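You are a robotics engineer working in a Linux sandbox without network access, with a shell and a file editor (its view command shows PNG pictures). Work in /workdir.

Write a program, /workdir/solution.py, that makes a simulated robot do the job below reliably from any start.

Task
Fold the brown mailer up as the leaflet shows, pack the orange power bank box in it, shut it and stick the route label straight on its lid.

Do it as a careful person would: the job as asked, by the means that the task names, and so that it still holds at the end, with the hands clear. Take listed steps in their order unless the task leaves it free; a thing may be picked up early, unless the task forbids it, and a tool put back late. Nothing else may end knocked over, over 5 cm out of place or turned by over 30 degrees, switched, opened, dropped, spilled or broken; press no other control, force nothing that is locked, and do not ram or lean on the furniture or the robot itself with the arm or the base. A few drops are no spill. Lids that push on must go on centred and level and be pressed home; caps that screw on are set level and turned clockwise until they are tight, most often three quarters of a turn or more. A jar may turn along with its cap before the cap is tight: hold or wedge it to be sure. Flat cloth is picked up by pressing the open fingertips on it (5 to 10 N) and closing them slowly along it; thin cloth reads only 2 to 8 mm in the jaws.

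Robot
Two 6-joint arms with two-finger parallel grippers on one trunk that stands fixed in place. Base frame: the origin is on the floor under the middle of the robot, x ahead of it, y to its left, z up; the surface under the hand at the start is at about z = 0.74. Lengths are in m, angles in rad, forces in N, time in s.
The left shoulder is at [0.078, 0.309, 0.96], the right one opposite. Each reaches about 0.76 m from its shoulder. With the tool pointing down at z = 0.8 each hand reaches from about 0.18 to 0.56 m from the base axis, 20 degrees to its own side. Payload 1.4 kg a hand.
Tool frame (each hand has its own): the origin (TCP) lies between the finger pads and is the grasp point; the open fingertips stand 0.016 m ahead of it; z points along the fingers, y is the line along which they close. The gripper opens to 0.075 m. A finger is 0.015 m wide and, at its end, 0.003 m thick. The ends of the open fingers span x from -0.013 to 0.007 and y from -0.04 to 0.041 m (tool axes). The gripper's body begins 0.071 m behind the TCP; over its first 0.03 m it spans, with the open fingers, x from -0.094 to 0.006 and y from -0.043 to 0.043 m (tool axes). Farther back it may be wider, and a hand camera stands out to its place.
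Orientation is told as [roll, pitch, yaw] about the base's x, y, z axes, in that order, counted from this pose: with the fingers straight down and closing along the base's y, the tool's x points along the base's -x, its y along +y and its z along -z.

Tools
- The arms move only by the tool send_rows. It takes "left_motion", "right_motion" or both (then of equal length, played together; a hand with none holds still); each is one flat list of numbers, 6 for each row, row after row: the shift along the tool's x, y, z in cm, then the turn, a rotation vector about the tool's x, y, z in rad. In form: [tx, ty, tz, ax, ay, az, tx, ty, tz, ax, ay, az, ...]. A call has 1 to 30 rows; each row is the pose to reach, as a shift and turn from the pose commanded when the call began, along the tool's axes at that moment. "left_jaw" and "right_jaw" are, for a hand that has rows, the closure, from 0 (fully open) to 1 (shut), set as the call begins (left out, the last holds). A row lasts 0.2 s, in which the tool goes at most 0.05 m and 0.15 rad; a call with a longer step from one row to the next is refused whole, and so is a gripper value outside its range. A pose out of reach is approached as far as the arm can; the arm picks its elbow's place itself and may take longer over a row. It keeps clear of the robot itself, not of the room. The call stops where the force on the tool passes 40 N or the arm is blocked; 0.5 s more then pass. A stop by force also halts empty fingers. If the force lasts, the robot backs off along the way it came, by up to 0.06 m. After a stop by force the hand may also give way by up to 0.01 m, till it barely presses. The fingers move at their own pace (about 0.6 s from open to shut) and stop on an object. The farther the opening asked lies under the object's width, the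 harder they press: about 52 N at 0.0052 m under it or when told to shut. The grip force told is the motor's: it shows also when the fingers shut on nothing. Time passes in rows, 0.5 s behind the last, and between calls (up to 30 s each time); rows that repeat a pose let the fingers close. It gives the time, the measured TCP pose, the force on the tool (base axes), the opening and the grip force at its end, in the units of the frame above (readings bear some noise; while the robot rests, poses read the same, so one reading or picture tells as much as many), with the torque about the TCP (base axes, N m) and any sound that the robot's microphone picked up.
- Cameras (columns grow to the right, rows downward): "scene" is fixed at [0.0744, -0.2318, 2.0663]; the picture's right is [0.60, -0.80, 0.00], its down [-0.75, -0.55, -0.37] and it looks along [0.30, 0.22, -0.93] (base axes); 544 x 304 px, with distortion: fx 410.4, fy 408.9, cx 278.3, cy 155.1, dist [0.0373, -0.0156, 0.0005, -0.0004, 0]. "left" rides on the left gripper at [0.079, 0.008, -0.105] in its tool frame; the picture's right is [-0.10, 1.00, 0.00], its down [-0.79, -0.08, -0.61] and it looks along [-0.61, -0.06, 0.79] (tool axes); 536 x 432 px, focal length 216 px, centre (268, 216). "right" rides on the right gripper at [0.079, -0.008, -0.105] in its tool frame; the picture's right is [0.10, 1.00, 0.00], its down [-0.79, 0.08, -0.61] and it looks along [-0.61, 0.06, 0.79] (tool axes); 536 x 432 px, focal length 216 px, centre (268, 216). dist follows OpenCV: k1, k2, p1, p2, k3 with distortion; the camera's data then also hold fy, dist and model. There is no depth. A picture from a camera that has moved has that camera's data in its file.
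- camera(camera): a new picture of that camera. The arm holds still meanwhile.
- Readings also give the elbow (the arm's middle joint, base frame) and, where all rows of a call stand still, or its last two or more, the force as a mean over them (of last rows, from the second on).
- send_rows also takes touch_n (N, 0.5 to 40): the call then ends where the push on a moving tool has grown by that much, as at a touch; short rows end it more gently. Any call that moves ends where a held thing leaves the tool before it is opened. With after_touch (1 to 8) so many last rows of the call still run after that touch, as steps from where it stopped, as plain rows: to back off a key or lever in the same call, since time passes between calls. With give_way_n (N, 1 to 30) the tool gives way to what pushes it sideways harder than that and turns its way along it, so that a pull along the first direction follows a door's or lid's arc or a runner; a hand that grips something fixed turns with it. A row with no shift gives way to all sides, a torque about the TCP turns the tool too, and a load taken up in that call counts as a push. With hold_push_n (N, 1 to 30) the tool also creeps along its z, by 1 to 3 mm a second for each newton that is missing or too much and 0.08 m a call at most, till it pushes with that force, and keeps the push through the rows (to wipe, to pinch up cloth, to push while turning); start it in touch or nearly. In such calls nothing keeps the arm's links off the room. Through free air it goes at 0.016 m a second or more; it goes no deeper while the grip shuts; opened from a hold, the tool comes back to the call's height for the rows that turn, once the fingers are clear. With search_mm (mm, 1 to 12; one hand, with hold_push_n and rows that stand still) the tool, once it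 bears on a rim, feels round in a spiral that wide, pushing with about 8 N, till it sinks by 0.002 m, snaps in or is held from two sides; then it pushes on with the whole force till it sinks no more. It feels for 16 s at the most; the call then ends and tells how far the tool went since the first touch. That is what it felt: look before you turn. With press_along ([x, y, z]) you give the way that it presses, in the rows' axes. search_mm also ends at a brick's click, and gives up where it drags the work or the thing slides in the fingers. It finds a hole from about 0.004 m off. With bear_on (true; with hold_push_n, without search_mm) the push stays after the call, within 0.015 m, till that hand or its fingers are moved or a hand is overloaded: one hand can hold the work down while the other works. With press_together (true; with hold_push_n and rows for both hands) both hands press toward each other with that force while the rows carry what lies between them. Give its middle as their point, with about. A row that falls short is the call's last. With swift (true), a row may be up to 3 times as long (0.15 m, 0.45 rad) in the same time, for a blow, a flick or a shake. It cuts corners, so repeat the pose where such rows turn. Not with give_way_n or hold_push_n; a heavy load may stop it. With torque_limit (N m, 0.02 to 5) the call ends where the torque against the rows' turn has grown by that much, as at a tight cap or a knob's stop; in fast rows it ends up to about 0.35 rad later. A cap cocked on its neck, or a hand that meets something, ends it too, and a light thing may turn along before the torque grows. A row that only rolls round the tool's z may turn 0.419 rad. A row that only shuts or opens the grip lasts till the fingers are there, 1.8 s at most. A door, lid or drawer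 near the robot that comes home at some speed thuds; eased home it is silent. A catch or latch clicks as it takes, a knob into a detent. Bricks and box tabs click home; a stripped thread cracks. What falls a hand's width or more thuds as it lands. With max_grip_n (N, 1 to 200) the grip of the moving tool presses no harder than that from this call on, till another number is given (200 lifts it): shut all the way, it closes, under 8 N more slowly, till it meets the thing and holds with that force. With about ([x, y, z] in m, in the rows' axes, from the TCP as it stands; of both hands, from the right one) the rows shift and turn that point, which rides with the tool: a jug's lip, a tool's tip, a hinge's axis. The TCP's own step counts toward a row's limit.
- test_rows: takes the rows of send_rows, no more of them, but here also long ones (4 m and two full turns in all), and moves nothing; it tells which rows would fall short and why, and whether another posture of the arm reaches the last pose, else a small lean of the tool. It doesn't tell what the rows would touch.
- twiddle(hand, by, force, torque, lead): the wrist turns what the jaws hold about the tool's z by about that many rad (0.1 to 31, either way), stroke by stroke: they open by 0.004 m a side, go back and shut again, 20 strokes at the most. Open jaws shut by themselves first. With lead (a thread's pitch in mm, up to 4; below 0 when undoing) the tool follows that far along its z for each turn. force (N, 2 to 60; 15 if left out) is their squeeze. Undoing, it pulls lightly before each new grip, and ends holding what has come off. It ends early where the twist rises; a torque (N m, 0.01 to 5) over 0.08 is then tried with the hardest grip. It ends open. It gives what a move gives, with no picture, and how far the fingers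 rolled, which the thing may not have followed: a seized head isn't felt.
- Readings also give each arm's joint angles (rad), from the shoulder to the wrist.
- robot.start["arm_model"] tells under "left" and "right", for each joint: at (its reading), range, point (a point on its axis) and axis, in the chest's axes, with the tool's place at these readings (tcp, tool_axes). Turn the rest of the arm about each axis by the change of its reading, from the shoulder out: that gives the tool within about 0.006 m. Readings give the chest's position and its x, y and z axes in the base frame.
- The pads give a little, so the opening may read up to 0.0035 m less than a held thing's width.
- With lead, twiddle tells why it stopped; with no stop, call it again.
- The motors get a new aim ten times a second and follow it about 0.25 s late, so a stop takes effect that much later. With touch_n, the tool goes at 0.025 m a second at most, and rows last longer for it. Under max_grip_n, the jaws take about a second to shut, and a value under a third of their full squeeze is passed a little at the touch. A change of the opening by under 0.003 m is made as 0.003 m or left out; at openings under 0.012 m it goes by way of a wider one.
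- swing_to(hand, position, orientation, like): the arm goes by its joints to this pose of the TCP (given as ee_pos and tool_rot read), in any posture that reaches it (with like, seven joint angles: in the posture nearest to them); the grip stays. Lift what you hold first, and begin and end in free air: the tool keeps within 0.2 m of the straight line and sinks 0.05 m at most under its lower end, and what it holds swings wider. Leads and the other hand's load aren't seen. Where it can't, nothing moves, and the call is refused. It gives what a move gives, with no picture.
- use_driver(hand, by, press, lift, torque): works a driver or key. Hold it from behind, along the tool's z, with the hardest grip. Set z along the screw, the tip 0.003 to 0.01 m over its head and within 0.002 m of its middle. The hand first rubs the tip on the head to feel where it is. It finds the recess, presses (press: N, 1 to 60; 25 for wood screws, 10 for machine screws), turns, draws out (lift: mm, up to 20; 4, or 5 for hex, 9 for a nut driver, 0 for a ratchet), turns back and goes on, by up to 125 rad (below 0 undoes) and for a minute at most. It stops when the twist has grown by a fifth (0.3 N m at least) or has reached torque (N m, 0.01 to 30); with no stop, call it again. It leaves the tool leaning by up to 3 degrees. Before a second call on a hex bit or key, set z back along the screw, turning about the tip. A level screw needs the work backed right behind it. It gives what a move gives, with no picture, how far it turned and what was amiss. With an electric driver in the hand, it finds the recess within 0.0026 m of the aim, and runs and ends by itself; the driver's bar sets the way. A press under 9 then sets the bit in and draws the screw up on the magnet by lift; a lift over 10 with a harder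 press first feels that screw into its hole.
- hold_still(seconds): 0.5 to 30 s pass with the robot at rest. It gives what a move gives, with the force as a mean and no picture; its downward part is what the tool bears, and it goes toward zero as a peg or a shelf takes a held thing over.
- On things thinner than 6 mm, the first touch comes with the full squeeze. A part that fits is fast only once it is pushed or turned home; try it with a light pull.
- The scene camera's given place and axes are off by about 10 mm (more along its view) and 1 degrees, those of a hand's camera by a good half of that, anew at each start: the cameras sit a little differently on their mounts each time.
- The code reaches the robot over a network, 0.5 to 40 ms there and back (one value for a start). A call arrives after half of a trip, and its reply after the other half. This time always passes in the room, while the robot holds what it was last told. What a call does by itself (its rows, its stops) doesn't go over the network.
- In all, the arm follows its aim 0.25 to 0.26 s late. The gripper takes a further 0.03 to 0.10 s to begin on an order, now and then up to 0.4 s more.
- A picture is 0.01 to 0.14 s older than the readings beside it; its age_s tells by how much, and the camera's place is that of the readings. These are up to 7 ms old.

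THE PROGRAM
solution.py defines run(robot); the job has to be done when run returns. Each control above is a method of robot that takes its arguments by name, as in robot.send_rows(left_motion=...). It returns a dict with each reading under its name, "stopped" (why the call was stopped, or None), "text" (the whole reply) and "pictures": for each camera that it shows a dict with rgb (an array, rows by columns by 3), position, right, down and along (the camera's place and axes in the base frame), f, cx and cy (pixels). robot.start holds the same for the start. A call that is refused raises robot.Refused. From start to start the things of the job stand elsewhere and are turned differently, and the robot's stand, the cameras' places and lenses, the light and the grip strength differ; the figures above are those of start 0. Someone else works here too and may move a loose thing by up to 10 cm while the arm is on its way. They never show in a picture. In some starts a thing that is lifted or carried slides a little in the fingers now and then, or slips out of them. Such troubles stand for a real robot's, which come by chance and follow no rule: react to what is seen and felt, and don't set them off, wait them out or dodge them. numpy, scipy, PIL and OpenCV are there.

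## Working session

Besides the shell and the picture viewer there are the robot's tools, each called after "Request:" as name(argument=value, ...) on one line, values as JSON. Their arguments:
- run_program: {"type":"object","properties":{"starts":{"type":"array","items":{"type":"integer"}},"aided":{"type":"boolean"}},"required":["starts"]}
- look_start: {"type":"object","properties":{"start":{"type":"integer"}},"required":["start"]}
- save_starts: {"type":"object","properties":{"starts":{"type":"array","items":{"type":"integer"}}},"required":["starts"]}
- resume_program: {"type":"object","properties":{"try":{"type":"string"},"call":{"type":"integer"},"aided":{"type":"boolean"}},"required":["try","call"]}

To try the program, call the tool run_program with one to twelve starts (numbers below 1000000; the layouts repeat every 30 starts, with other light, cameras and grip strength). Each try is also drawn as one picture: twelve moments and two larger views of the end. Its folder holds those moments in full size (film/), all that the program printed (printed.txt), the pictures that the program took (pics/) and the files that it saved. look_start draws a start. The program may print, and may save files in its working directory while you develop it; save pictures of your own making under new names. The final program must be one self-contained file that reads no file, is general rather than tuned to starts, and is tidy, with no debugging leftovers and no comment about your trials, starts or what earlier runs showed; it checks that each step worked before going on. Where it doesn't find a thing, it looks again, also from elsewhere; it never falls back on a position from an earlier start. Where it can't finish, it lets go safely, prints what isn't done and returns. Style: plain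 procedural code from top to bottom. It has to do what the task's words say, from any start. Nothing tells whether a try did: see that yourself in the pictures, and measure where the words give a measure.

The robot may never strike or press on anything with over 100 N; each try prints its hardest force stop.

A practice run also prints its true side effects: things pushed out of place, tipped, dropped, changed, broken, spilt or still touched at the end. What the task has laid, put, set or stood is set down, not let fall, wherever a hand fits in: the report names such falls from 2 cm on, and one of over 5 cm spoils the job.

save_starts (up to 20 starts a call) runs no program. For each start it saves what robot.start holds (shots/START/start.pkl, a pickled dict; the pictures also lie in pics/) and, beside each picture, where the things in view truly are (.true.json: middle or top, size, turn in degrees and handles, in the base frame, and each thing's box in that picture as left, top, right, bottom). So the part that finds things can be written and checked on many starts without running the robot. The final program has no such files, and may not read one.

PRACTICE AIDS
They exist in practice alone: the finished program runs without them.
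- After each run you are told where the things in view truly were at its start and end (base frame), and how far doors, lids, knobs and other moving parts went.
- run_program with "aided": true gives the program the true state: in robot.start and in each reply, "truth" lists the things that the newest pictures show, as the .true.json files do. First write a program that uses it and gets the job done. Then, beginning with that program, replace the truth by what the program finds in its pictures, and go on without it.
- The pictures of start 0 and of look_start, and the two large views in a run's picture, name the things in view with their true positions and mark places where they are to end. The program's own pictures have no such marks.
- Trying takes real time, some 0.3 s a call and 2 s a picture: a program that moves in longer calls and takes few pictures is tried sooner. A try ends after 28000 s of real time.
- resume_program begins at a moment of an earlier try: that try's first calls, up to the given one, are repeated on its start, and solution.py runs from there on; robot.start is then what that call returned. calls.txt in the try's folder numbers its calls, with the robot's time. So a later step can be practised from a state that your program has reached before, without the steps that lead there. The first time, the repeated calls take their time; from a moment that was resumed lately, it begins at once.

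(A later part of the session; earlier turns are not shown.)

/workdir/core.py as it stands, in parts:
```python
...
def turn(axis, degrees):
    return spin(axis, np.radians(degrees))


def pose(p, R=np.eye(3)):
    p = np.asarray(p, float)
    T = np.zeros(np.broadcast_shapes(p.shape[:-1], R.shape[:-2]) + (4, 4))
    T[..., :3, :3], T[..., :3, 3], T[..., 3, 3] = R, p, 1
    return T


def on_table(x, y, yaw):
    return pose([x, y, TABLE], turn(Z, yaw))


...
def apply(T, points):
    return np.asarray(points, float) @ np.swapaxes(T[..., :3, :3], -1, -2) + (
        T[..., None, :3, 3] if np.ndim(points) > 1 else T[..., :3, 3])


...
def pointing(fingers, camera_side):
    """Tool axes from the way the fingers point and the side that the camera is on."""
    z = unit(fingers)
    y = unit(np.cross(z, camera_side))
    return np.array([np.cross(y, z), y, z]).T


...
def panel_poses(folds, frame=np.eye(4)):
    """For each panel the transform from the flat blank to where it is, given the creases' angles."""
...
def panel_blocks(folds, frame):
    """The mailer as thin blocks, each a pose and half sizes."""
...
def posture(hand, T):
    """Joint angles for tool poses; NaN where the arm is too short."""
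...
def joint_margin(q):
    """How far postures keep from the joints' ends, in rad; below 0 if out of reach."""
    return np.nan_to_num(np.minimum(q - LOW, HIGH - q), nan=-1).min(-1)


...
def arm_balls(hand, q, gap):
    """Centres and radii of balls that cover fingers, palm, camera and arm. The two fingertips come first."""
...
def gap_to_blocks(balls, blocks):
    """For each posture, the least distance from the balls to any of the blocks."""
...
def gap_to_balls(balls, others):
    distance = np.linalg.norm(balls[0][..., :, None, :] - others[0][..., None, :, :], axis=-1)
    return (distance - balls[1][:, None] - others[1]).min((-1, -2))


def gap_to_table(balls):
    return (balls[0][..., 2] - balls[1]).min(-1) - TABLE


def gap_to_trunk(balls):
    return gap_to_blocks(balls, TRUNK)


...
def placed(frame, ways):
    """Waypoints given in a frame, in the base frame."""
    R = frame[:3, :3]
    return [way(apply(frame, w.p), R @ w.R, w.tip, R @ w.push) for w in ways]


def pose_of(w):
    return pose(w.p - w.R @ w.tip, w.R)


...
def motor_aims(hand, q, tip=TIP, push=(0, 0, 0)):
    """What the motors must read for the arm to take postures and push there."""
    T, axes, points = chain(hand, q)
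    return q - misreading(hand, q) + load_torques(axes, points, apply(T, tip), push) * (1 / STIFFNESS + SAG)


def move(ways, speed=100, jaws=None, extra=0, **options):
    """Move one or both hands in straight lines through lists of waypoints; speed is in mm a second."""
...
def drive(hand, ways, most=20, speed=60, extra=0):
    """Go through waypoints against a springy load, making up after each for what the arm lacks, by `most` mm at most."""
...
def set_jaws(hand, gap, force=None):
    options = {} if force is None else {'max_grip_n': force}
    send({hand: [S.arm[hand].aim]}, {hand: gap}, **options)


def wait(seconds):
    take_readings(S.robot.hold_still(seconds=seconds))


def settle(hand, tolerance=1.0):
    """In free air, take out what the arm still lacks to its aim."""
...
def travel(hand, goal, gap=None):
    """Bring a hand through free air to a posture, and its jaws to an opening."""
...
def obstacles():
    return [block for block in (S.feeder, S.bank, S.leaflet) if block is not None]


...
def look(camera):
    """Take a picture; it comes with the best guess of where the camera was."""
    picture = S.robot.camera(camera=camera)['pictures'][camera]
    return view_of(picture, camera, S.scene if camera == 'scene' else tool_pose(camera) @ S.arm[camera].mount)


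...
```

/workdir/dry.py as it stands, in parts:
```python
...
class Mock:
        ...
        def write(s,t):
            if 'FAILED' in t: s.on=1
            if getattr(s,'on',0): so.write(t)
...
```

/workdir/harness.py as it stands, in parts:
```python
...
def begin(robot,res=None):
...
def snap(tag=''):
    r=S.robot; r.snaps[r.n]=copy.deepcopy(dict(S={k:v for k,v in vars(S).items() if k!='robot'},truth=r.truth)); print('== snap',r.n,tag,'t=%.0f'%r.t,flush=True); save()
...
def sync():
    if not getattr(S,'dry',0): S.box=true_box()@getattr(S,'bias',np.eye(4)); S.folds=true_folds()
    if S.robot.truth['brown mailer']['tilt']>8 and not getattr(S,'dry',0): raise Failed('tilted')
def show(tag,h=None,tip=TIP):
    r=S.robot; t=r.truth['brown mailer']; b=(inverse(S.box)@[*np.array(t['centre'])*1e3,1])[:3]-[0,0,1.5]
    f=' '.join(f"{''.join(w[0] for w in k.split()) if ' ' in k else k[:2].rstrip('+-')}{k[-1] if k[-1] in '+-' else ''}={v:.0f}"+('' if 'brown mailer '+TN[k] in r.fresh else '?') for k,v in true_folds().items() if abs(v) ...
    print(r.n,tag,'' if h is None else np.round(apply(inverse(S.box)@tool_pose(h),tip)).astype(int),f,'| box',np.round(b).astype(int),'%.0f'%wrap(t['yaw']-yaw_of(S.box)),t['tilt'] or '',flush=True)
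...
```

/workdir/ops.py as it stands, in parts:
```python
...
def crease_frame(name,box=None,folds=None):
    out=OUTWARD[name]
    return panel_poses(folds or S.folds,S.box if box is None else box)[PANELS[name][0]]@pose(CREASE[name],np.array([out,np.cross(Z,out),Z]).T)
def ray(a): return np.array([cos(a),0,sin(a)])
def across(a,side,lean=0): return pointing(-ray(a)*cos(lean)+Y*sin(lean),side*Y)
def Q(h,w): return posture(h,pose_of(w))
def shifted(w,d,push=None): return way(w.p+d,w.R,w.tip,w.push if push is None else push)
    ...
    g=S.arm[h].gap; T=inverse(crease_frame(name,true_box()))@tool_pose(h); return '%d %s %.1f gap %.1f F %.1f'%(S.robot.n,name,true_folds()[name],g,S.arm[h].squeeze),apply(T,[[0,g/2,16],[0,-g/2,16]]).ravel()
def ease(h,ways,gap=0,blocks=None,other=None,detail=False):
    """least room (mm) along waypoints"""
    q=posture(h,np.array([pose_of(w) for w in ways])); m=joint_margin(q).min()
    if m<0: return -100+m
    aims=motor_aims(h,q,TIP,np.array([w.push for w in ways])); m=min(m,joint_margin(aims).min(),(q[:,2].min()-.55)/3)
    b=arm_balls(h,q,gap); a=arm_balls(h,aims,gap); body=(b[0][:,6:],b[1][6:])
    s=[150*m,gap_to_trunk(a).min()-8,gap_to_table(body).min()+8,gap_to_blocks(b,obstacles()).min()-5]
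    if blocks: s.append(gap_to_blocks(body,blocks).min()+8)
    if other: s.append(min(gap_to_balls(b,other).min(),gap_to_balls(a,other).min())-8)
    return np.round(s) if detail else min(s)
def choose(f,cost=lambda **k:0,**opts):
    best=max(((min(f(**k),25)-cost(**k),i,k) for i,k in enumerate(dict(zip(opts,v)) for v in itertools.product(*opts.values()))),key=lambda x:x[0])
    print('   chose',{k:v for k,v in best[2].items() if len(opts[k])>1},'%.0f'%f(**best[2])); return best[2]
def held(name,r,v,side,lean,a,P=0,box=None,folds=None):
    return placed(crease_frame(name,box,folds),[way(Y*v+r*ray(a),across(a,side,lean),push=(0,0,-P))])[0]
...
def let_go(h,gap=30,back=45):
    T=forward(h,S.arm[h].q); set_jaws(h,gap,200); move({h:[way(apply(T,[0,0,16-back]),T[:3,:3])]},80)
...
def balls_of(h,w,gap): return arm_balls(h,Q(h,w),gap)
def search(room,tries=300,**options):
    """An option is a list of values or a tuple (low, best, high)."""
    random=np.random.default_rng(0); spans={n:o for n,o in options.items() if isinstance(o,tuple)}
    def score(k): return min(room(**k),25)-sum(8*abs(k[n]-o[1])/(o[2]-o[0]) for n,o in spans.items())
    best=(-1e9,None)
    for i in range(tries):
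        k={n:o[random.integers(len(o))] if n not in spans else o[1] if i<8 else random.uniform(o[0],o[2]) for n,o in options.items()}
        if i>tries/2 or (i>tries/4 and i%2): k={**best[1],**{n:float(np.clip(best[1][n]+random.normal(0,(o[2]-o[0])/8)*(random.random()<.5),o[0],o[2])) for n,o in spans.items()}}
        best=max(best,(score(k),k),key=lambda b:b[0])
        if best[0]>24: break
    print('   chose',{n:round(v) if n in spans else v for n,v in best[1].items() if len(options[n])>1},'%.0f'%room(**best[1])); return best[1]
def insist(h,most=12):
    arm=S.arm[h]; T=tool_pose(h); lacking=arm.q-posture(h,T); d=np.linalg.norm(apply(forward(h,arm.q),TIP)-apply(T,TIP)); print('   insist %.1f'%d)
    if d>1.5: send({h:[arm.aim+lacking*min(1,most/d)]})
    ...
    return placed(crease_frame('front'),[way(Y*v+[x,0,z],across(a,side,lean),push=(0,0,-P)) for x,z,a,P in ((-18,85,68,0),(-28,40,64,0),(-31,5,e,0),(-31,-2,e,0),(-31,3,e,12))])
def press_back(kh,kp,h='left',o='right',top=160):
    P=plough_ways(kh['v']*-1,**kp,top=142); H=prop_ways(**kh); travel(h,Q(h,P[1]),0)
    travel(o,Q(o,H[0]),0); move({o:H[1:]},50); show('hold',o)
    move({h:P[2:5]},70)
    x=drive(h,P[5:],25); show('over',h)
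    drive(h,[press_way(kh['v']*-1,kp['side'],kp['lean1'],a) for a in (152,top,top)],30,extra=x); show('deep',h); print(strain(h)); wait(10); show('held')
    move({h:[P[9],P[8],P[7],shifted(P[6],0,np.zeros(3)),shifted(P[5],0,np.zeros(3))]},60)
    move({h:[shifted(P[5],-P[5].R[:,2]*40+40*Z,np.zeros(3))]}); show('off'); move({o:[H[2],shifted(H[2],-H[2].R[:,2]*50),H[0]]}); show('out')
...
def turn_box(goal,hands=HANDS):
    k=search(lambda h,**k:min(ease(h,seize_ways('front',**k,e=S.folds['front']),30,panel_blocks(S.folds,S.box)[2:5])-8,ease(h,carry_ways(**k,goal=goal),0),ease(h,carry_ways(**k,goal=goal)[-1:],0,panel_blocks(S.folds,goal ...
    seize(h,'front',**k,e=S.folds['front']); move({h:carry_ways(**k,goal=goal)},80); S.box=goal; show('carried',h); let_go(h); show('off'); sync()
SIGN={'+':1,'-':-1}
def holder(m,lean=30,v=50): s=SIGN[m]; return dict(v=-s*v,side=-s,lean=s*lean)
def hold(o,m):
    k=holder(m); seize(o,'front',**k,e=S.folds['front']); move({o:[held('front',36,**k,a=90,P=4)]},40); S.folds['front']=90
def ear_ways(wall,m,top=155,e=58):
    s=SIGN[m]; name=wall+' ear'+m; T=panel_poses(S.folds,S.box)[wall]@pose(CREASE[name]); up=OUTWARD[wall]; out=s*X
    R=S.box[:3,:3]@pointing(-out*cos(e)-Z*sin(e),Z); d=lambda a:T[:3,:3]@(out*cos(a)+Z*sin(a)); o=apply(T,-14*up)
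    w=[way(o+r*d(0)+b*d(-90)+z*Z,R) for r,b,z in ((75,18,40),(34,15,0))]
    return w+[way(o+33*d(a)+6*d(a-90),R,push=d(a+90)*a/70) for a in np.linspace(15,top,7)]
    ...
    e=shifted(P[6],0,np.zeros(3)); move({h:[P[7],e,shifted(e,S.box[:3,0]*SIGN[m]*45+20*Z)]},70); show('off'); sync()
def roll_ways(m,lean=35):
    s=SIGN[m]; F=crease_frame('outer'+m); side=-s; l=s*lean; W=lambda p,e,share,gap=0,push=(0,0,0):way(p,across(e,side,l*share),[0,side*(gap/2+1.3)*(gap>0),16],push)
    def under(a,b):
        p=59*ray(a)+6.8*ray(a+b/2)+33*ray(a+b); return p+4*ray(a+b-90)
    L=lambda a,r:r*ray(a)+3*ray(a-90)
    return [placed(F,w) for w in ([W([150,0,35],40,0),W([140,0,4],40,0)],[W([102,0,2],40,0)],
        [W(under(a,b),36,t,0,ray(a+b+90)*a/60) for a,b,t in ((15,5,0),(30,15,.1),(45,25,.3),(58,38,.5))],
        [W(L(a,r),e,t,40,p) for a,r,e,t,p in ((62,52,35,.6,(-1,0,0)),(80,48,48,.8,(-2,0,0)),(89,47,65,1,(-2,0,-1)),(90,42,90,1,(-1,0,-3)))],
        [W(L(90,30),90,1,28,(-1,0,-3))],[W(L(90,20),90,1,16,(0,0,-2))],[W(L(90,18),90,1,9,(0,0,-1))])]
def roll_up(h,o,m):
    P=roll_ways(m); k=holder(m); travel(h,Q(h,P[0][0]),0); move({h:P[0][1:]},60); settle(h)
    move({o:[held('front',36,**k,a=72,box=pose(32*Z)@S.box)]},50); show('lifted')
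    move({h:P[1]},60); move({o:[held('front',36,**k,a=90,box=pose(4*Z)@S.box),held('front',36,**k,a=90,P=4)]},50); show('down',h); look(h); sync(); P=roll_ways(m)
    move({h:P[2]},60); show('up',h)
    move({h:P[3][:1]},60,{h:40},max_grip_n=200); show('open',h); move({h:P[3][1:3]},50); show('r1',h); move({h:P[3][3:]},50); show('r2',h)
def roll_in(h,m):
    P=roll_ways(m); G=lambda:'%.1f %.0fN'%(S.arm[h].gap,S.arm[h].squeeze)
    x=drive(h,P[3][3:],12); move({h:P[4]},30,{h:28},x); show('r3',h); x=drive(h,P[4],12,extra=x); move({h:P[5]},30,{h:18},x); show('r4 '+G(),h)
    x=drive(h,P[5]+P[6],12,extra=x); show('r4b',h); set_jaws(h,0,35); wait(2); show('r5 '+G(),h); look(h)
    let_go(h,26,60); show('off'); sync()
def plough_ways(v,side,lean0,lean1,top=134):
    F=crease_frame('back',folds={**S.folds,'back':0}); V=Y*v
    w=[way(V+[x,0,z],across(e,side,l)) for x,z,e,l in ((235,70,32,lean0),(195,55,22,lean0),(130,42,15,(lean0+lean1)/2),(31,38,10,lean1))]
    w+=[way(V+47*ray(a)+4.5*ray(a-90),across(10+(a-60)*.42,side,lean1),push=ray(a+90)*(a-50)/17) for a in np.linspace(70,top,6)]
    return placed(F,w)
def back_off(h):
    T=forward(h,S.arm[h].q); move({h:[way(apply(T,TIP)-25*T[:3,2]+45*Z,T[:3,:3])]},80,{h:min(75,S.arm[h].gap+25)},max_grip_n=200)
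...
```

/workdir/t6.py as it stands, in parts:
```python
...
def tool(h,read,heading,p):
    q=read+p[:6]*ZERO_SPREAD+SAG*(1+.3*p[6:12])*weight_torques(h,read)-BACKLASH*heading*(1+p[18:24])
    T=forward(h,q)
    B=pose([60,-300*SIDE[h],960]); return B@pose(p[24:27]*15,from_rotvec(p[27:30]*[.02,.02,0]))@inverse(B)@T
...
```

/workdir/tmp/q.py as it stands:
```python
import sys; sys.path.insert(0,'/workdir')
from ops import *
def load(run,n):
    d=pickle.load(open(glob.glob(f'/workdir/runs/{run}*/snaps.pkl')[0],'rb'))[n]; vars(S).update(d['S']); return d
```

```bash
cd /workdir
python - <<'E'
s=open('ops.py').read()
a=s.index('def ear_ways'); b=s.index('def roll_ways')
s=s[:a]+'''def ear_ways(wall,m,top=153,e0=52,e1=58,lean=0):
    s=SIGN[m]; name=wall+' ear'+m; T=panel_poses(S.folds,S.box)[wall]@pose(CREASE[name]); up=OUTWARD[wall]; out=s*X; a0=S.folds[name]
    def R(t): e=e0+(e1-e0)*t; return S.box[:3,:3]@pointing(-out*cos(e)-Z*sin(e)+up*np.tan(np.radians(lean*t)),Z)
    d=lambda a:T[:3,:3]@(out*cos(a)+Z*sin(a)); o=apply(T,-12*up)
    w=[way(o+r*d(a0)+b*d(a0-90)+z*Z,R(0)) for r,b,z in ((75,18,40),(34,15,0))]
    return w+[way(o+33*d(a)+6*d(a-90),R(np.clip((a-30)/100,0,1)),push=d(a+90)*a/70) for a in np.r_[(a0+40)/2,np.linspace(40,top,6)]]
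def blocks_of(*names): return [b for n,b in zip(NAMES,panel_blocks(S.folds,S.box)) if n.rstrip('+-') in names]
def fold_ear(h,wall,m):
    o=OTHER[h]; k=search(lambda **k:ease(h,ear_ways(wall,m,**k),0,blocks_of('lid','wing','tuck','back'),arm_balls(o,S.arm[o].q,3))+5,100,e0=(46,52,65),e1=(46,58,70),lean=(-10,0,40))
    P=ear_ways(wall,m,**k); travel(h,Q(h,P[0]),0); move({h:P[1:5]},70); drive(h,P[5:]+P[-1:],10); show('over',h); wait(8)
    e=shifted(P[5],0,np.zeros(3)); move({h:[P[7],P[6],e,shifted(e,S.box[:3,0]*SIGN[m]*45+20*Z)]},70); show('off'); sync()
'''+s[b:]
s=s.replace("def press_back(kh,kp,h='left',o='right',top=160)","def press_back(kh,kp,h='left',o='right',top=154)").replace("for a in (152,top,top)],30","for a in (150,top)],28")
a=s.index('def roll_up'); b=s.index('def plough_ways')
s=s[:a]+'''def roll_up(h,o,m):
    P=roll_ways(m); k=holder(m); travel(h,Q(h,P[0][0]),0); move({h:P[0][1:]},60); settle(h)
    move({o:[held('front',36,**k,a=76,box=pose(32*Z)@S.box)]},50); show('lifted')
    move({h:P[1]},60); move({o:[held('front',36,**k,a=76,box=pose(4*Z)@S.box),held('front',36,**k,a=76,P=4)]},50); show('down',h); look(h); sync(); P=roll_ways(m)
    move({h:P[2]},60); show('up',h)
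    move({h:P[3][:1]},60,{h:40},max_grip_n=200); show('open',h); move({h:P[3][1:3]},50); show('r1',h); move({h:P[3][3:]},50); show('r2',h)
def fork_way(m,r,gap,lean=35,e=90,push=(0,0,0),x=0):
    s=SIGN[m]; return placed(crease_frame('outer'+m),[way([3+x,0,r],across(e,-s,s*lean),[0,-s*(gap/2+1.3),16],push)])[0]
def G(h): return ' %.1f %.0fN'%(S.arm[h].gap,S.arm[h].squeeze)
def roll_in(h,o,m):
    move({h:[fork_way(m,32,28,push=(-1,0,-3))]},30,{h:28}); show('r3',h); move({h:[fork_way(m,26,18,push=(0,0,-2))]},30,{h:18}); show('r4'+G(h),h)
    move({h:[fork_way(m,26,10)]},30); set_jaws(h,0,8); wait(1); show('r5'+G(h),h); snap()
    w=held('front',36,**holder(m),a=92,P=4); w.push=w.push+3*S.box[:3,1]; drive(o,[w,w],8); show('front'+G(h),h)
    for r,P in ((22,5),(17,10),(12,15)): move({h:[fork_way(m,r,10,push=(0,0,-P))]},30); show('d%d'%P+G(h),h)
    set_jaws(h,0,20); wait(1); show('sq'+G(h),h); look(h); move({h:[fork_way(m,20,10)]},30)
    let_go(h,26,60); show('off'); sync()
'''+s[b:]
open('ops.py','w').write(s)
E
cat > solution.py <<'E'
import sys; sys.path.insert(0,'/workdir')
from ops import *
@guarded
def run(robot):
    begin(robot,('057_start22',142)); h='left'; o='right'
    press_back(dict(v=-28,side=-1,lean=15),dict(side=1,lean0=-6,lean1=-10)); sync(); snap(); look('scene')
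    if getattr(S,'dry',0): S.folds.update({'back':90,'lid':-15,'back ear-':-25})
    turn_box(on_table(400,60,-90)); snap(); look('scene')
    travel(h,Q(h,ear_ways('front','-')[0]),0); hold(o,'-'); sync(); look(h)
    for w in ('front','back'): fold_ear(h,w,'-')
    snap(); look(h); look(o); look('scene')
    roll_up(h,o,'-'); snap(); roll_in(h,o,'-'); snap(); look(h); look(o); look('scene')
E
V=1 python dry.py 22 057 142 2>&1 | grep '!!\|FAIL\|dry\|chose\|Error'
```

```text
   chose {'h': 'left', 'v': -28, 'side': -1, 'lean': 9} 26
   chose {'e0': 52, 'e1': 58, 'lean': 0} 26
   chose {'e0': 52, 'e1': 58, 'lean': 6} 8
dry end t=143
```

```bash
cd /workdir; cat > tmp/e1.py <<'E'
from q import *
load('063_start22',203); S.folds.update({'back':90,'lid':-15,'back ear-':-25}); h='left';o='right'
for k in (dict(),dict(lean=15),dict(lean=28),dict(lean=28,e0=58),dict(lean=35,e0=58,e1=62)):
    P=ear_ways('back','-',**k); print(k,[ease(h,[w],0,blocks_of('lid','wing','tuck','back'),arm_balls(o,S.arm[o].q,3),True)[[2,4]].astype(int).tolist() for w in P])
E
cd tmp; python e1.py
```

```text
{} [[61, 52], [21, 3], [21, 16], [22, 19], [25, 20], [27, 19], [30, 12], [33, 2], [33, -7]]Traceback (most recent call last):
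  File "/workdir/tmp/e1.py", line 4, in <module>
    P=ear_ways('back','-',**k); print(k,[ease(h,[w],0,blocks_of('lid','wing','tuck','back'),arm_balls(o,S.arm[o].q,3),True)[[2,4]].astype(int).tolist() for w in P])
                                         ~~~~~~~~~~~~~~~~~~~~~~~~~~~~~~~~~~~~~~~~~~~~~~~~~~~~~~~~~~~~~~~~~~~~~~~~~~~~~~~~~~^^^^^^^
IndexError: invalid index to scalar variable.
```

```bash
cd /workdir; cat > tmp/e1.py <<'E'
from q import *
load('063_start22',203); S.folds.update({'back':90,'lid':-15,'back ear-':-25}); h='left';o='right'
for k in (dict(),dict(lean=15),dict(lean=28)):
    P=ear_ways('back','-',**k); print(k,[np.round(Q(h,w),2).tolist() for w in (P[1],P[-1])])
E
cd tmp; python e1.py
```

```text
{} [[-0.08, 0.93, 1.64, 0.62, 0.91, 1.52], [0.09, 0.75, 1.94, 0.39, 1.02, 1.72]]
{'lean': 15} [[-0.08, 0.93, 1.64, 0.62, 0.91, 1.52], [0.15, 0.61, 2.34, -0.2, 1.1, 2.32]]
{'lean': 28} [[-0.08, 0.93, 1.64, 0.62, 0.91, 1.52], [0.24, 0.65, 2.58, -0.73, 1.24, 2.75]]
```

```bash
cd /workdir; python - <<'E'
s=open('ops.py').read()
s=s.replace("def ear_ways(wall,m,top=153,e0=52,e1=58,lean=0):","def ear_ways(wall,m,top=153,e0=52,e1=58,lean=0,roll=0):").replace("np.tan(np.radians(lean*t)),Z)","np.tan(np.radians(lean*t)),Z)@turn(Z,roll*t)")
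s=s.replace("100,e0=(46,52,65),e1=(46,58,70),lean=(-10,0,40))","300,e0=(42,52,65),e1=(40,55,70),lean=(-10,0,40),roll=(-50,0,50))")
open('ops.py','w').write(s)
E
cat > tmp/e1.py <<'E'
from q import *
load('063_start22',203); S.folds.update({'back':90,'lid':-15,'back ear-':-25}); h='left';o='right'
for e1 in (45,52,58):
  for lean in (0,8,15,25,35):
    print(e1,lean,[int(ease(h,ear_ways('back','-',e1=e1,lean=lean,roll=r)[-2:],0,blocks_of('lid','wing','tuck','back'),arm_balls(o,S.arm[o].q,3))) for r in range(-50,51,10)])
E
cd tmp; python e1.py
```

```text
45 0 [-100, -100, -100, -5, 0, -3, -6, -9, -10, -9, -7]
45 8 [-100, -100, -100, -100, -100, 4, 5, 3, 2, 3, 3]
45 15 [-101, -100, -100, -100, -100, -100, -4, 4, 8, 13, 9]
45 25 [-100, -100, -101, -100, -100, -100, -100, -100, 2, 7, 14]
45 35 [-100, -100, -100, -101, -100, -100, -100, -100, -100, -9, 6]
52 0 [-100, -100, -100, -100, -5, -8, -9, -9, -9, -7, -5]
52 8 [-100, -100, -100, -100, -100, -2, 5, 4, 4, 2, -1]
52 15 [-101, -100, -100, -100, -100, -100, -100, 14, 16, 12, 7]
52 25 [-100, -100, -101, -100, -100, -100, -100, -100, -5, 17, 23]
52 35 [-100, -100, -100, -101, -101, -100, -100, -100, -100, -100, 10]
58 0 [-100, -100, -100, -100, -5, -7, -8, -8, -7, -6, -4]
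58 8 [-100, -100, -100, -100, -100, -10, 7, 5, 4, 0, -7]
58 15 [-100, -101, -100, -100, -100, -100, -100, 4, 17, 11, 5]
58 25 [-100, -100, -100, -101, -100, -100, -100, -100, -100, 10, 21]
58 35 [-100, -100, -100, -100, -101, -100, -100, -100, -100, -100, 0]
```

```bash
cd /workdir; sed -i 's/lean=(-10,0,40),roll=(-50,0,50))/lean=(-10,0,40),roll=(-80,0,80))/' ops.py; V=1 python dry.py 22 057 142 2>&1 | grep '!!\|FAIL\|dry\|chose\|Error'
```

```text
   chose {'h': 'left', 'v': -28, 'side': -1, 'lean': 9} 26
   chose {'e0': 52, 'e1': 55, 'lean': 0, 'roll': 0} 26
   chose {'e0': 53, 'e1': 55, 'lean': 10, 'roll': 7} 8
dry end t=143
```

```bash
cd /workdir; python - <<'E'
s=open('ops.py').read()
a=s.index('def search'); b=s.index('def insist')
s=s[:a]+'''def search(room,tries=300,**options):
    """An option is a list of values or a tuple (low, best, high)."""
    random=np.random.default_rng(0); spans={n:o for n,o in options.items() if isinstance(o,tuple)}; pool=[]
    for i in range(tries):
        k={n:o[random.integers(len(o))] if n not in spans else o[1] if i<8 and i<2*len(options)-2*len(spans)+1 else random.uniform(o[0],o[2]) for n,o in options.items()}
        if i>tries/3:
            a,b,c=(pool[j][1] for j in (random.integers(3),random.integers(8),random.integers(12)))
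            k={**a,**{n:float(np.clip(a[n]+.7*(b[n]-c[n])+random.normal(0,(o[2]-o[0])/30),o[0],o[2])) for n,o in spans.items()}}
        pool.append((min(room(**k),25)-sum(5*abs(k[n]-o[1])/(o[2]-o[0]) for n,o in spans.items()),k)); pool.sort(key=lambda p:-p[0])
        if pool[0][0]>24: break
    k=pool[0][1]; print('   chose',{n:round(v) if n in spans else v for n,v in k.items() if len(options[n])>1},'%.0f'%room(**k)); return k
'''+s[b:]
open('ops.py','w').write(s)
E
V=1 python dry.py 22 057 142 2>&1 | grep '!!\|FAIL\|dry\|chose\|Error'
```

```text
   chose {'h': 'left', 'v': -28, 'side': -1, 'lean': 9} 26
   chose {'e0': 52, 'e1': 55, 'lean': 0, 'roll': 0} 26
   chose {'e0': 54, 'e1': 55, 'lean': 7, 'roll': 1} 9
dry end t=143
```

```bash
cd /workdir; python - <<'E'
s=open('ops.py').read()
s=s.replace("    if m<0: return -100+m\n","    if np.isnan(q).any(): return -200\n")
open('ops.py','w').write(s)
E
V=1 python dry.py 22 057 142 2>&1 | grep '!!\|FAIL\|dry\|chose\|Error'; cat > tmp/e1.py <<'E'
from q import *
load('063_start22',203); S.folds.update({'back':90,'lid':-15,'back ear-':-25}); h='left';o='right'
for e0 in (42,48,54,60): print(e0,[int(ease(h,[w],0,blocks_of('lid','wing','tuck','back'),arm_balls(o,S.arm[o].q,3))) for w in ear_ways('back','-',e0=e0,e1=52,lean=25,roll=50)])
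E
cd tmp; python e1.py
```

```text
   chose {'h': 'left', 'v': -28, 'side': -1, 'lean': 9} 26
   chose {'e0': 52, 'e1': 55, 'lean': 0, 'roll': 0} 26
   chose {'e0': 54, 'e1': 55, 'lean': 7, 'roll': 1} 9
dry end t=143
42 [36, 1, 1, 2, 7, 12, 18, 24, 23]
48 [35, 3, 13, 13, 14, 17, 20, 24, 23]
54 [34, 3, 15, 19, 22, 21, 22, 24, 23]
60 [33, 3, 14, 16, 25, 26, 24, 24, 23]
```

```bash
cd /workdir; python - <<'E'
s=open('ops.py').read()
a=s.index('def ease'); b=s.index('def choose')
s=s[:a]+'''def ease(h,ways,gap=0,blocks=None,other=None,detail=False):
    """least room (mm) along waypoints"""
    q=posture(h,np.array([pose_of(w) for w in ways]))
    if np.isnan(q).any(): return -200
    aims=motor_aims(h,q,TIP,np.array([w.push for w in ways])); m=np.minimum.reduce([joint_margin(q),joint_margin(aims),(q[:,2]-.55)/3])
    b=arm_balls(h,q,gap); a=arm_balls(h,aims,gap); body=(b[0][:,6:],b[1][6:])
    s=[150*m,gap_to_trunk(a)-8,gap_to_table(body)+8,gap_to_blocks(b,obstacles())-5]
    if blocks: s.append(gap_to_blocks(body,blocks)+8)
    if other: s.append(np.minimum(gap_to_balls(b,other),gap_to_balls(a,other))-8)
    if detail: return np.round(np.min(s,1))
    s=np.min(s,0); return s.min() if s.min()>25 else s.min()-2*np.log(np.exp((s.min()-s)/10).sum())
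'''+s[b:]
s=s.replace("((75,18,40),(34,15,0))","((75,16,40),(37,12,0))")
open('ops.py','w').write(s)
E
V=1 python dry.py 22 057 142 2>&1 | grep '!!\|FAIL\|dry\|chose\|Error'
```

```text
   chose {'h': 'left', 'v': -28, 'side': -1, 'lean': 9} 26
   chose {'e0': 56, 'e1': 55, 'lean': 0, 'roll': 3} 32
   chose {'e0': 46, 'e1': 55, 'lean': 14, 'roll': 24} 10
dry end t=142
```

```bash
cd /workdir; sed -i 's/+5,300,e0=(42,52,65)/+5,900,e0=(42,52,65)/' ops.py; time V=1 python dry.py 22 057 142 2>&1 | grep '!!\|FAIL\|dry\|chose\|Error'
```

```text
   chose {'h': 'left', 'v': -28, 'side': -1, 'lean': 9} 26
   chose {'e0': 54, 'e1': 56, 'lean': -2, 'roll': 7} 25
   chose {'e0': 46, 'e1': 55, 'lean': 10, 'roll': 11} 10
dry end t=142
real	0m9.207s
user	0m9.189s
sys	0m0.136s
```

Request:
resume_program(try="057_start22", call=142, aided=true)

```text
start 22: the program ran to its end; ended at 459 s after 84 calls; force stops 1, the hardest at 40 N; side effects: post box front is still touched; post box left side is still touched; post box left roll is still touched; post box left inner is still touched; picture: runs/064_start22/film.png
truly, at the start (base frame, m): brown mailer middle [0.358, -0.009, 0.741], turned -56.0 degrees; orange power bank box middle [0.404, 0.321, 0.755], turned 10.0 degrees; brown mailer inside top [0.361, -0.006, 0.743], turned -56.0 degrees; route label middle [0.483, -0.341, 0.815], turned -88.0 degrees; brown mailer left wall top middle [0.274, 0.117, 0.741], turned to -0.0 degrees (shut 90.0, open 0.0); brown mailer left outer wall middle [0.293, 0.09, 0.741], turned to -0.0 degrees (shut 90.0, open 0.0); brown mailer left back ear middle [0.365, 0.125, 0.741], turned to 0.0 degrees (shut 90.0, open 0.0); brown mailer left inner wall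 middle [0.257, 0.144, 0.741], turned to -0.0 degrees (shut 90.0, open 0.0); brown mailer left front ear middle [0.232, 0.037, 0.741], turned to -0.0 degrees (shut 90.0, open 0.0); brown mailer left lid wing middle [0.437, 0.162, 0.741], turned to 0.0 degrees (shut 90.0, open 0.0); brown mailer back wall middle [0.426, 0.036, 0.741], turned to -0.0 degrees (shut 90.0, open 0.0); brown mailer front wall middle [0.291, -0.053, 0.741], turned to 0.0 degrees (shut 90.0, open 0.0); brown mailer lid middle [0.492, 0.08, 0.741], turned to -0.0 degrees (shut 90.0, open 0.0); brown mailer tuck flap middle [0.555, 0.122, 0.741], turned to -0.0 degrees (shut 90.0, open 0.0); brown mailer right back ear middle [0.484, -0.054, 0.741], turned to 0.0 degrees (shut 90.0, open 0.0); brown mailer right outer wall middle [0.423, -0.107, 0.741], turned to -0.0 degrees (shut 90.0, open 0.0)
truly, at the end (base frame, m): brown mailer middle [0.407, 0.045, 0.742], turned -90.0 degrees; orange power bank box middle [0.369, 0.584, 0.755], turned 16.0 degrees; brown mailer inside top [0.411, 0.045, 0.743], turned -90.0 degrees; route label middle [0.483, -0.341, 0.815], turned -88.0 degrees; brown mailer left wall top middle [0.407, 0.129, 0.802], turned to 65.8 degrees (shut 90.0, open 0.0); brown mailer left inner wall middle [0.407, 0.103, 0.787], turned to 59.0 degrees (shut 90.0, open 0.0); brown mailer left outer wall middle [0.407, 0.133, 0.771], turned to 90.8 degrees (shut 90.0, open 0.0); brown mailer left back ear middle [0.449, 0.127, 0.776], turned to 97.0 degrees (shut 90.0, open 0.0); brown mailer right front ear middle [0.354, -0.063, 0.77], turned to -1.2 degrees (shut 90.0, open 0.0); brown mailer front wall middle [0.355, 0.045, 0.771], turned to 89.2 degrees (shut 90.0, open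 0.0); brown mailer left front ear middle [0.377, 0.125, 0.77], turned to 102.3 degrees (shut 90.0, open 0.0); brown mailer right outer wall middle [0.406, -0.073, 0.742], turned to 0.5 degrees (shut 90.0, open 0.0); brown mailer left lid wing middle [0.512, 0.143, 0.836], turned to 0.6 degrees (shut 90.0, open 0.0); brown mailer back wall middle [0.47, 0.045, 0.769], turned to 66.3 degrees (shut 90.0, open 0.0); brown mailer right wall top middle [0.406, -0.106, 0.743], turned to -0.0 degrees (shut 90.0, open 0.0); brown mailer lid middle [0.512, 0.045, 0.836], turned to -13.0 degrees (shut 90.0, open 0.0)
truly, parts that move: brown mailer left wall top turns from 90 (shut) to 0 (open) degrees: -0 at the start, -0 to 65.8 on the way, 65.8 at the end; brown mailer left outer wall turns from 90 (shut) to 0 (open) degrees: -0 at the start, -0 to 99.7 on the way, 90.8 at the end; brown mailer left back ear turns from 90 (shut) to 0 (open) degrees: 0 at the start, -29 to 160.6 on the way, 97 at the end; brown mailer left inner wall turns from 90 (shut) to 0 (open) degrees: -0 at the start, -0 to 62.4 on the way, 59 at the end; brown mailer left front ear turns from 90 (shut) to 0 (open) degrees: -0 at the start, -1.3 to 156.5 on the way, 102.3 at the end; brown mailer left lid wing turns from 90 (shut) to 0 (open) degrees: 0 at the start, 0 to 0.6 on the way, 0.6 at the end; brown mailer back wall turns from 90 (shut) to 0 (open) degrees: -0 at the start, -0 to 147.3 on the way, 66.3 at the end; brown mailer front wall turns from 90 (shut) to 0 (open) degrees: 0 at the start, 0 to 90.5 on the way, 89.2 at the end
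8 ba=85 li=-13 be+=-14? be-=-14 | box [1 0 0] 0 
157 out  fr=68 ba=85 li=-13 be+=-14 be-=-14 | box [ 1 -1  0] 0 
== snap 157  t=320
   chose {'h': 'left', 'v': -28, 'side': -1, 'lean': 30} 22
167 seized gap 2.7 [-30 -65  29] fr=66 ba=84 li=-13 be+=-14 be-=-14 | box [ 0 -1  0] 0 
168 carried [-32 -72  30] fr=69 ba=83 li=-13 be+=-14 be-=-14 | box [-2 -9  0] 1 
170 off  fr=69 ba=83 li=-13 be+=-14? be-=-14 | box [-1 -8  0] 1 
== snap 170  t=354
180 seized gap 2.9 [ 48 -65  35] fr=68 ba=83 li=-13? be+=-14 be-=-14 | box [-1  0  0] 0 
   chose {'e0': 54, 'e1': 57, 'lean': 0, 'roll': -2} 26
189 over [-59 -36  18] fr=90 ba=82 li=-13? be+=-14 fe-=156 be-=-14 | box [2 0 0] 0 
191 off  fr=90 ba=82 li=-13? be+=-14 fe-=92 be-=-14 | box [2 0 0] 0 
   chose {'e0': 49, 'e1': 55, 'lean': 9, 'roll': 10} 15
198 over [-58  32  20] fr=90 ba=67 li=-13 be+=-14? fe-=92 be-=147 | box [-1 -1  0] 1 
200 off  fr=90 ba=67 li=-13? be+=-14 fe-=92 be-=82 | box [-1 -1  0] 1 
== snap 200  t=422
209 lifted  fr=63 ba=68 li=-13? be+=-12 fe-=92 be-=82 | box [ 6 -7 14] 0 15
211 down [-194   -1    1] fr=76 ba=68 li=-13? be+=-12 fe-=92 be-=82 ou-=3 to-=2 in-=2 | box [13 -2  0] -1 
213 up [-122  -10   88] fr=76 ba=68 li=-13? be+=-12 fe-=92 be-=82 ou-=66 to-=7 in-=6 | box [1 2 0] 0 
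214 open [-103  -11   57] fr=76 ba=68 li=-13? be+=-12 fe-=92 be-=89 ou-=89 to-=4 in-=3 | box [1 2 0] 0 
215 r1 [-64   1  64] fr=76 ba=67 li=-13 be+=-12? fe-=143 be-=121 ou-=100 to-=57 in-=11 | box [1 2 0] -1 
216 r2 [-61   5  53] fr=75 ba=67 li=-13 be+=-12? fe-=136 be-=119 ou-=99 to-=59 in-=46 | box [1 2 0] -1 
== snap 216  t=442
217 r3 [-65   8  55] fr=75 ba=66 li=-13 be+=-12? fe-=135 be-=118 ou-=99 to-=48 in-=61 | box [1 2 0] -1 
218 r4 23.8 29N [-66  21  60] fr=75 ba=66 li=-13 be+=-12? fe-=135 be-=118 ou-=99 to-=47 in-=62 | box [3 8 0] -3 
221 r5 17.6 5N [-70  27  63] fr=74 ba=66 li=-13 be+=-12? fe-=134 be-=115 ou-=98 to-=52 in-=56 | box [3 8 0] -3 
== snap 221  t=453
223 front 11.9 5N [-77  34  65] fr=89 ba=66 li=-13 be+=-12? fe-=101 be-=96 ou-=91 to-=63 in-=53 | box [ 4 14  0] -1 
224 d5 11.5 9N [-77  35  62] fr=89 ba=66 li=-13 be+=-12? fe-=100 be-=97 ou-=91 to-=65 in-=60 | box [ 4 14  0] -1 
225 d10 11.5 9N [-78  34  61] fr=89 ba=66 li=-13 be+=-12? fe-=103 be-=97 ou-=91 to-=66 in-=60 | box [ 4 14  0] -1 
FAILED [('run', 12), ('roll_in', 140), ('move', 410)] stopped in row 2 (left hand): the force on the tool passed its limit at 40 N (the readings are from after the stop); the commanded pose is now the measured one
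```

```bash
cd /workdir
python - <<'E'
s=open('ops.py').read()
a=s.index('def roll_up'); b=s.index('def plough_ways')
s=s[:a]+'''def nudge_ways(m,e,lean,roll):
    s=SIGN[m]; F=crease_frame('back'); R=S.box[:3,:3]@pointing(-s*X*cos(e)-Z*sin(e)-Y*np.tan(np.radians(lean)),-Y)@turn(Z,roll); a=S.folds['back']
    return [way(apply(F,-s*v*Y+44*ray(a)+b*ray(a-90)),R,push=S.box[:3,1]*-P) for v,a,b,P in ((125,a,22,0),(68,a,18,0),(68,92,5,3))]
def nudge(h,m):
    o=OTHER[h]; after={**S.folds,'back':92}
    k=search(lambda **k:min(ease(h,nudge_ways(m,**k)[:2],0,panel_blocks(S.folds,S.box)),ease(h,nudge_ways(m,**k)[2:],0,panel_blocks(after,S.box))),600,e=(8,20,50),lean=(-5,10,35),roll=(-110,0,110))
    P=nudge_ways(m,**k); travel(h,Q(h,P[0]),0); move({h:P[1:]},50); show('nudged',h); wait(2); move({h:P[1::-1]},50); show('off'); sync()
def roll_up(h,o,m):
    P=roll_ways(m); k=holder(m); travel(h,Q(h,P[0][0]),0); move({h:P[0][1:]},60); settle(h)
    move({o:[held('front',36,**k,a=76,box=pose(32*Z)@S.box)]},50); show('lifted')
    move({h:P[1]},60); move({o:[held('front',36,**k,a=90,box=pose(4*Z)@S.box),held('front',36,**k,a=90,P=4)]},50); show('down',h); look(h); sync(); P=roll_ways(m)
    move({h:P[2]},60); show('up',h)
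    move({h:P[3][:1]},60,{h:40},max_grip_n=200); show('open',h); move({h:P[3][1:3]},50); show('r1',h); move({h:P[3][3:]},50); show('r2',h)
def fork_way(m,r,gap,e=90,push=(0,0,0),lean=35):
    s=SIGN[m]; return placed(crease_frame('outer'+m),[way([2,0,57],across(e,-s,s*lean),[0,-s*gap/2,16-(57-r)/cos(lean)],push)])[0] if 0 else placed(crease_frame('outer'+m),[way(np.array([2,0,57])-(57-r)*ray(e),across(e,-s,s*lean),[0,-s*gap/2,16],push)])[0]
def G(h): return ' %.1f %.0fN'%(S.arm[h].gap,S.arm[h].squeeze)
def roll_in(h,o,m):
    move({h:[fork_way(m,32,28,94,(0,0,-3))]},30,{h:28}); show('r3',h); move({h:[fork_way(m,22,18,100,(0,0,-2))]},30,{h:20}); show('r4'+G(h),h)
    set_jaws(h,0,8); wait(1); show('r5'+G(h),h); snap()
def rock(h,m):
    for r,g,e,P in ((24,14,92,0),(25,11,84,0),(22,10,90,3),(18,10,96,8),(14,10,92,12)): move({h:[fork_way(m,r,g,e,(0,0,-P))]},30); show('e%d'%e+G(h),h)
    set_jaws(h,0,20); wait(1); show('sq'+G(h),h); look(h); move({h:[fork_way(m,20,10)]},30)
    let_go(h,26,60); show('off'); sync()
'''+s[b:]
s=s.replace("((62,52,35,.6,(-1,0,0)),(80,48,48,.8,(-2,0,0)),(89,47,65,1,(-2,0,-1)),(90,42,90,1,(-1,0,-3)))","((62,52,35,.6,(-1,0,0)),(80,48,48,.8,(-1,0,0)),(88,47,65,1,(-1,0,-1)),(89,42,90,1,(0,0,-3)))")
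open('ops.py','w').write(s)
E
cat > solution.py <<'E'
import sys; sys.path.insert(0,'/workdir')
from ops import *
@guarded
def run(robot):
    begin(robot,('063_start22',203)); h='left'; o='right'
    fold_ear(h,'back','-')
    if getattr(S,'dry',0): S.folds.update({'back':76,'back ear-':90})
    nudge(h,'-')
    if getattr(S,'dry',0): S.folds.update({'back':90})
    snap(); look(h); look(o); look('scene')
    roll_up(h,o,'-'); snap(); roll_in(h,o,'-'); rock(h,'-'); snap(); look(h); look(o); look('scene')
E
V=1 python dry.py 22 063 203 2>&1 | grep '!!\|FAIL\|dry\|chose\|Error'
```

```text
   chose {'e0': 52, 'e1': 55, 'lean': 4, 'roll': 4} 18
   chose {'e': 18, 'lean': 3, 'roll': -23} 3
dry end t=59
```

Request:
resume_program(try="063_start22", call=203, aided=true)

```text
start 22: the program ran to its end; ended at 495 s after 47 calls; force stops 0; side effects: post box front is still touched; picture: runs/065_start22/film.png
truly, at the start (base frame, m): brown mailer middle [0.358, -0.009, 0.741], turned -56.0 degrees; orange power bank box middle [0.404, 0.321, 0.755], turned 10.0 degrees; brown mailer inside top [0.361, -0.006, 0.743], turned -56.0 degrees; route label middle [0.483, -0.341, 0.815], turned -88.0 degrees; brown mailer left wall top middle [0.274, 0.117, 0.741], turned to -0.0 degrees (shut 90.0, open 0.0); brown mailer left outer wall middle [0.293, 0.09, 0.741], turned to -0.0 degrees (shut 90.0, open 0.0); brown mailer left back ear middle [0.365, 0.125, 0.741], turned to 0.0 degrees (shut 90.0, open 0.0); brown mailer left inner wall middle [0.257, 0.144, 0.741], turned to -0.0 degrees (shut 90.0, open 0.0); brown mailer left front ear middle [0.232, 0.037, 0.741], turned to -0.0 degrees (shut 90.0, open 0.0); brown mailer left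 lid wing middle [0.437, 0.162, 0.741], turned to 0.0 degrees (shut 90.0, open 0.0); brown mailer back wall middle [0.426, 0.036, 0.741], turned to -0.0 degrees (shut 90.0, open 0.0); brown mailer front wall middle [0.291, -0.053, 0.741], turned to 0.0 degrees (shut 90.0, open 0.0); brown mailer lid middle [0.492, 0.08, 0.741], turned to -0.0 degrees (shut 90.0, open 0.0); brown mailer tuck flap middle [0.555, 0.122, 0.741], turned to -0.0 degrees (shut 90.0, open 0.0); brown mailer right back ear middle [0.484, -0.054, 0.741], turned to 0.0 degrees (shut 90.0, open 0.0); brown mailer right outer wall middle [0.423, -0.107, 0.741], turned to -0.0 degrees (shut 90.0, open 0.0)
truly, at the end (base frame, m): brown mailer middle [0.401, 0.056, 0.741], turned -87.0 degrees; orange power bank box middle [0.369, 0.584, 0.755], turned 16.0 degrees; brown mailer inside top [0.405, 0.056, 0.743], turned -87.0 degrees; route label middle [0.483, -0.341, 0.815], turned -88.0 degrees; brown mailer left wall top middle [0.397, 0.141, 0.801], turned to 77.2 degrees (shut 90.0, open 0.0); brown mailer left front ear middle [0.369, 0.139, 0.769], turned to 89.5 degrees (shut 90.0, open 0.0); brown mailer right front ear middle [0.354, -0.054, 0.77], turned to -1.2 degrees (shut 90.0, open 0.0); brown mailer front wall middle [0.35, 0.053, 0.771], turned to 90.4 degrees (shut 90.0, open 0.0); brown mailer left inner wall middle [0.397, 0.137, 0.773], turned to 102.0 degrees (shut 90.0, open 0.0); brown mailer left outer wall middle [0.397, 0.144, 0.771], turned to 89.7 degrees (shut 90.0, open 0.0); brown mailer left back ear middle [0.427, 0.142, 0.77], turned to 89.5 degrees (shut 90.0, open 0.0); brown mailer right outer wall middle [0.406, -0.062, 0.742], turned to 0.9 degrees (shut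 90.0, open 0.0); brown mailer back wall middle [0.453, 0.058, 0.771], turned to 88.2 degrees (shut 90.0, open 0.0); brown mailer right wall top middle [0.408, -0.095, 0.742], turned to 0.1 degrees (shut 90.0, open 0.0); brown mailer left lid wing middle [0.473, 0.157, 0.845], turned to -1.4 degrees (shut 90.0, open 0.0); brown mailer right back ear middle [0.473, -0.043, 0.769], turned to -41.9 degrees (shut 90.0, open 0.0)
truly, parts that move: brown mailer left wall top turns from 90 (shut) to 0 (open) degrees: -0 at the start, -0 to 99.5 on the way, 77.2 at the end; brown mailer left outer wall turns from 90 (shut) to 0 (open) degrees: -0 at the start, -0 to 90.6 on the way, 89.7 at the end; brown mailer left back ear turns from 90 (shut) to 0 (open) degrees: 0 at the start, -75.9 to 170.4 on the way, 89.5 at the end; brown mailer left inner wall turns from 90 (shut) to 0 (open) degrees: -0 at the start, -0 to 106.9 on the way, 102 at the end; brown mailer left front ear turns from 90 (shut) to 0 (open) degrees: -0 at the start, -1.3 to 155.4 on the way, 89.5 at the end; brown mailer left lid wing turns from 90 (shut) to 0 (open) degrees: 0 at the start, -2.1 to 0.6 on the way, -1.4 at the end; brown mailer back wall turns from 90 (shut) to 0 (open) degrees: -0 at the start, -0 to 160.3 on the way, 88.2 at the end; brown mailer front wall turns from 90 (shut) to 0 (open) degrees: 0 at the start, 0 to 91.7 on the way, 90.4 at the end
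   chose {'e0': 52, 'e1': 55, 'lean': 4, 'roll': 4} 18
210 over [-57  29  21] fr=90 ba=81 li=-24 be+=-43 fe-=92 be-=147 | box [1 0 0] 0 
212 off  fr=90 ba=81 li=-24? be+=-43 fe-=92 be-=86 | box [1 0 0] 0 
   chose {'e': 18, 'lean': 4, 'roll': -25} 4
214 nudged [-69  52  44] fr=92 ba=93 li=-24 be+=-43 fe-=92 be-=86 | box [-2 -3  0] 1 1
216 off  fr=91 ba=92 li=-24? be+=-43 fe-=92 be-=86 | box [-1 -2  0] 1 
== snap 216  t=457
225 lifted  fr=64 ba=90 li=-24? be+=-42 fe-=92 be-=86? | box [ 8 -5 14] 0 14
227 down [-194   -3    1] fr=90 ba=89 li=-24? be+=-42 fe-=92 be-=86 ou-=4 to-=2 in-=2 | box [12  0  0] 0 
229 up [-123   -8   87] fr=90 ba=89 li=-24? be+=-42 fe-=92 be-=87 ou-=66 to-=7 in-=6 | box [0 0 0] -1 
230 open [-104  -10   61] fr=90 ba=89 li=-24? be+=-42 fe-=92 be-=89 ou-=89 to-=4 in-=3 | box [0 0 0] -1 
231 r1 [-72   1  61] fr=90 ba=89 li=-25 be+=-42? fe-=92 be-=90 ou-=90 to-=73 in-=10 | box [0 0 0] -1 
232 r2 [-69   3  43] fr=90 ba=89 li=-25 be+=-42? fe-=92 be-=90 ou-=90 to-=100 in-=23 | box [0 0 0] -1 
== snap 232  t=476
233 r3 [-79   0  28] fr=90 ba=89 li=-25? be+=-42 fe-=90 be-=90 ou-=90 to-=98 in-=60 | box [0 0 0] -1 
234 r4 24.1 24N [-78   2  29] fr=90 ba=89 li=-25? be+=-42 fe-=95 be-=95 ou-=91 to-=93 in-=68 | box [1 1 0] -1 
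236 r5 25.4 11N [-78   3  28] fr=90 ba=89 li=-25? be+=-42 fe-=95 be-=95 ou-=91 to-=93 in-=68 | box [1 1 0] -1 
== snap 236  t=481
237 e92 20.9 5N [-81   3  28] fr=90 ba=89 li=-25? be+=-42 fe-=89 be-=89 ou-=89 to-=91 in-=72 | box [1 1 0] -1 
238 e84 18.7 7N [-81   2  29] fr=90 ba=89 li=-25? be+=-42 fe-=89 be-=89 ou-=89 to-=89 in-=75 | box [0 1 0] -1 
239 e90 19.3 10N [-78   1  28] fr=90 ba=89 li=-25? be+=-42 fe-=89 be-=89 ou-=89 to-=89 in-=76 | box [0 1 0] -1 
240 e96 21.2 11N [-79   3  27] fr=90 ba=89 li=-25? be+=-42 fe-=90 be-=90 ou-=90 to-=84 in-=80 | box [0 1 0] -1 
241 e92 21.4 9N [-78   5  15] fr=90 ba=89 li=-25? be+=-42 fe-=90 be-=89 ou-=90 to-=82 in-=84 | box [0 1 0] -1 
243 sq 9.2 17N [-85   1   7] fr=90 ba=89 li=-25? be+=-42 fe-=90 be-=90 ou-=90 to-=74 in-=106 | box [0 1 0] -1 
247 off  fr=90 ba=88 li=-25? be+=-42 fe-=90 be-=90 ou-=90 to-=77 in-=102 | box [-2  0  0] 0 
== snap 247  t=495
```

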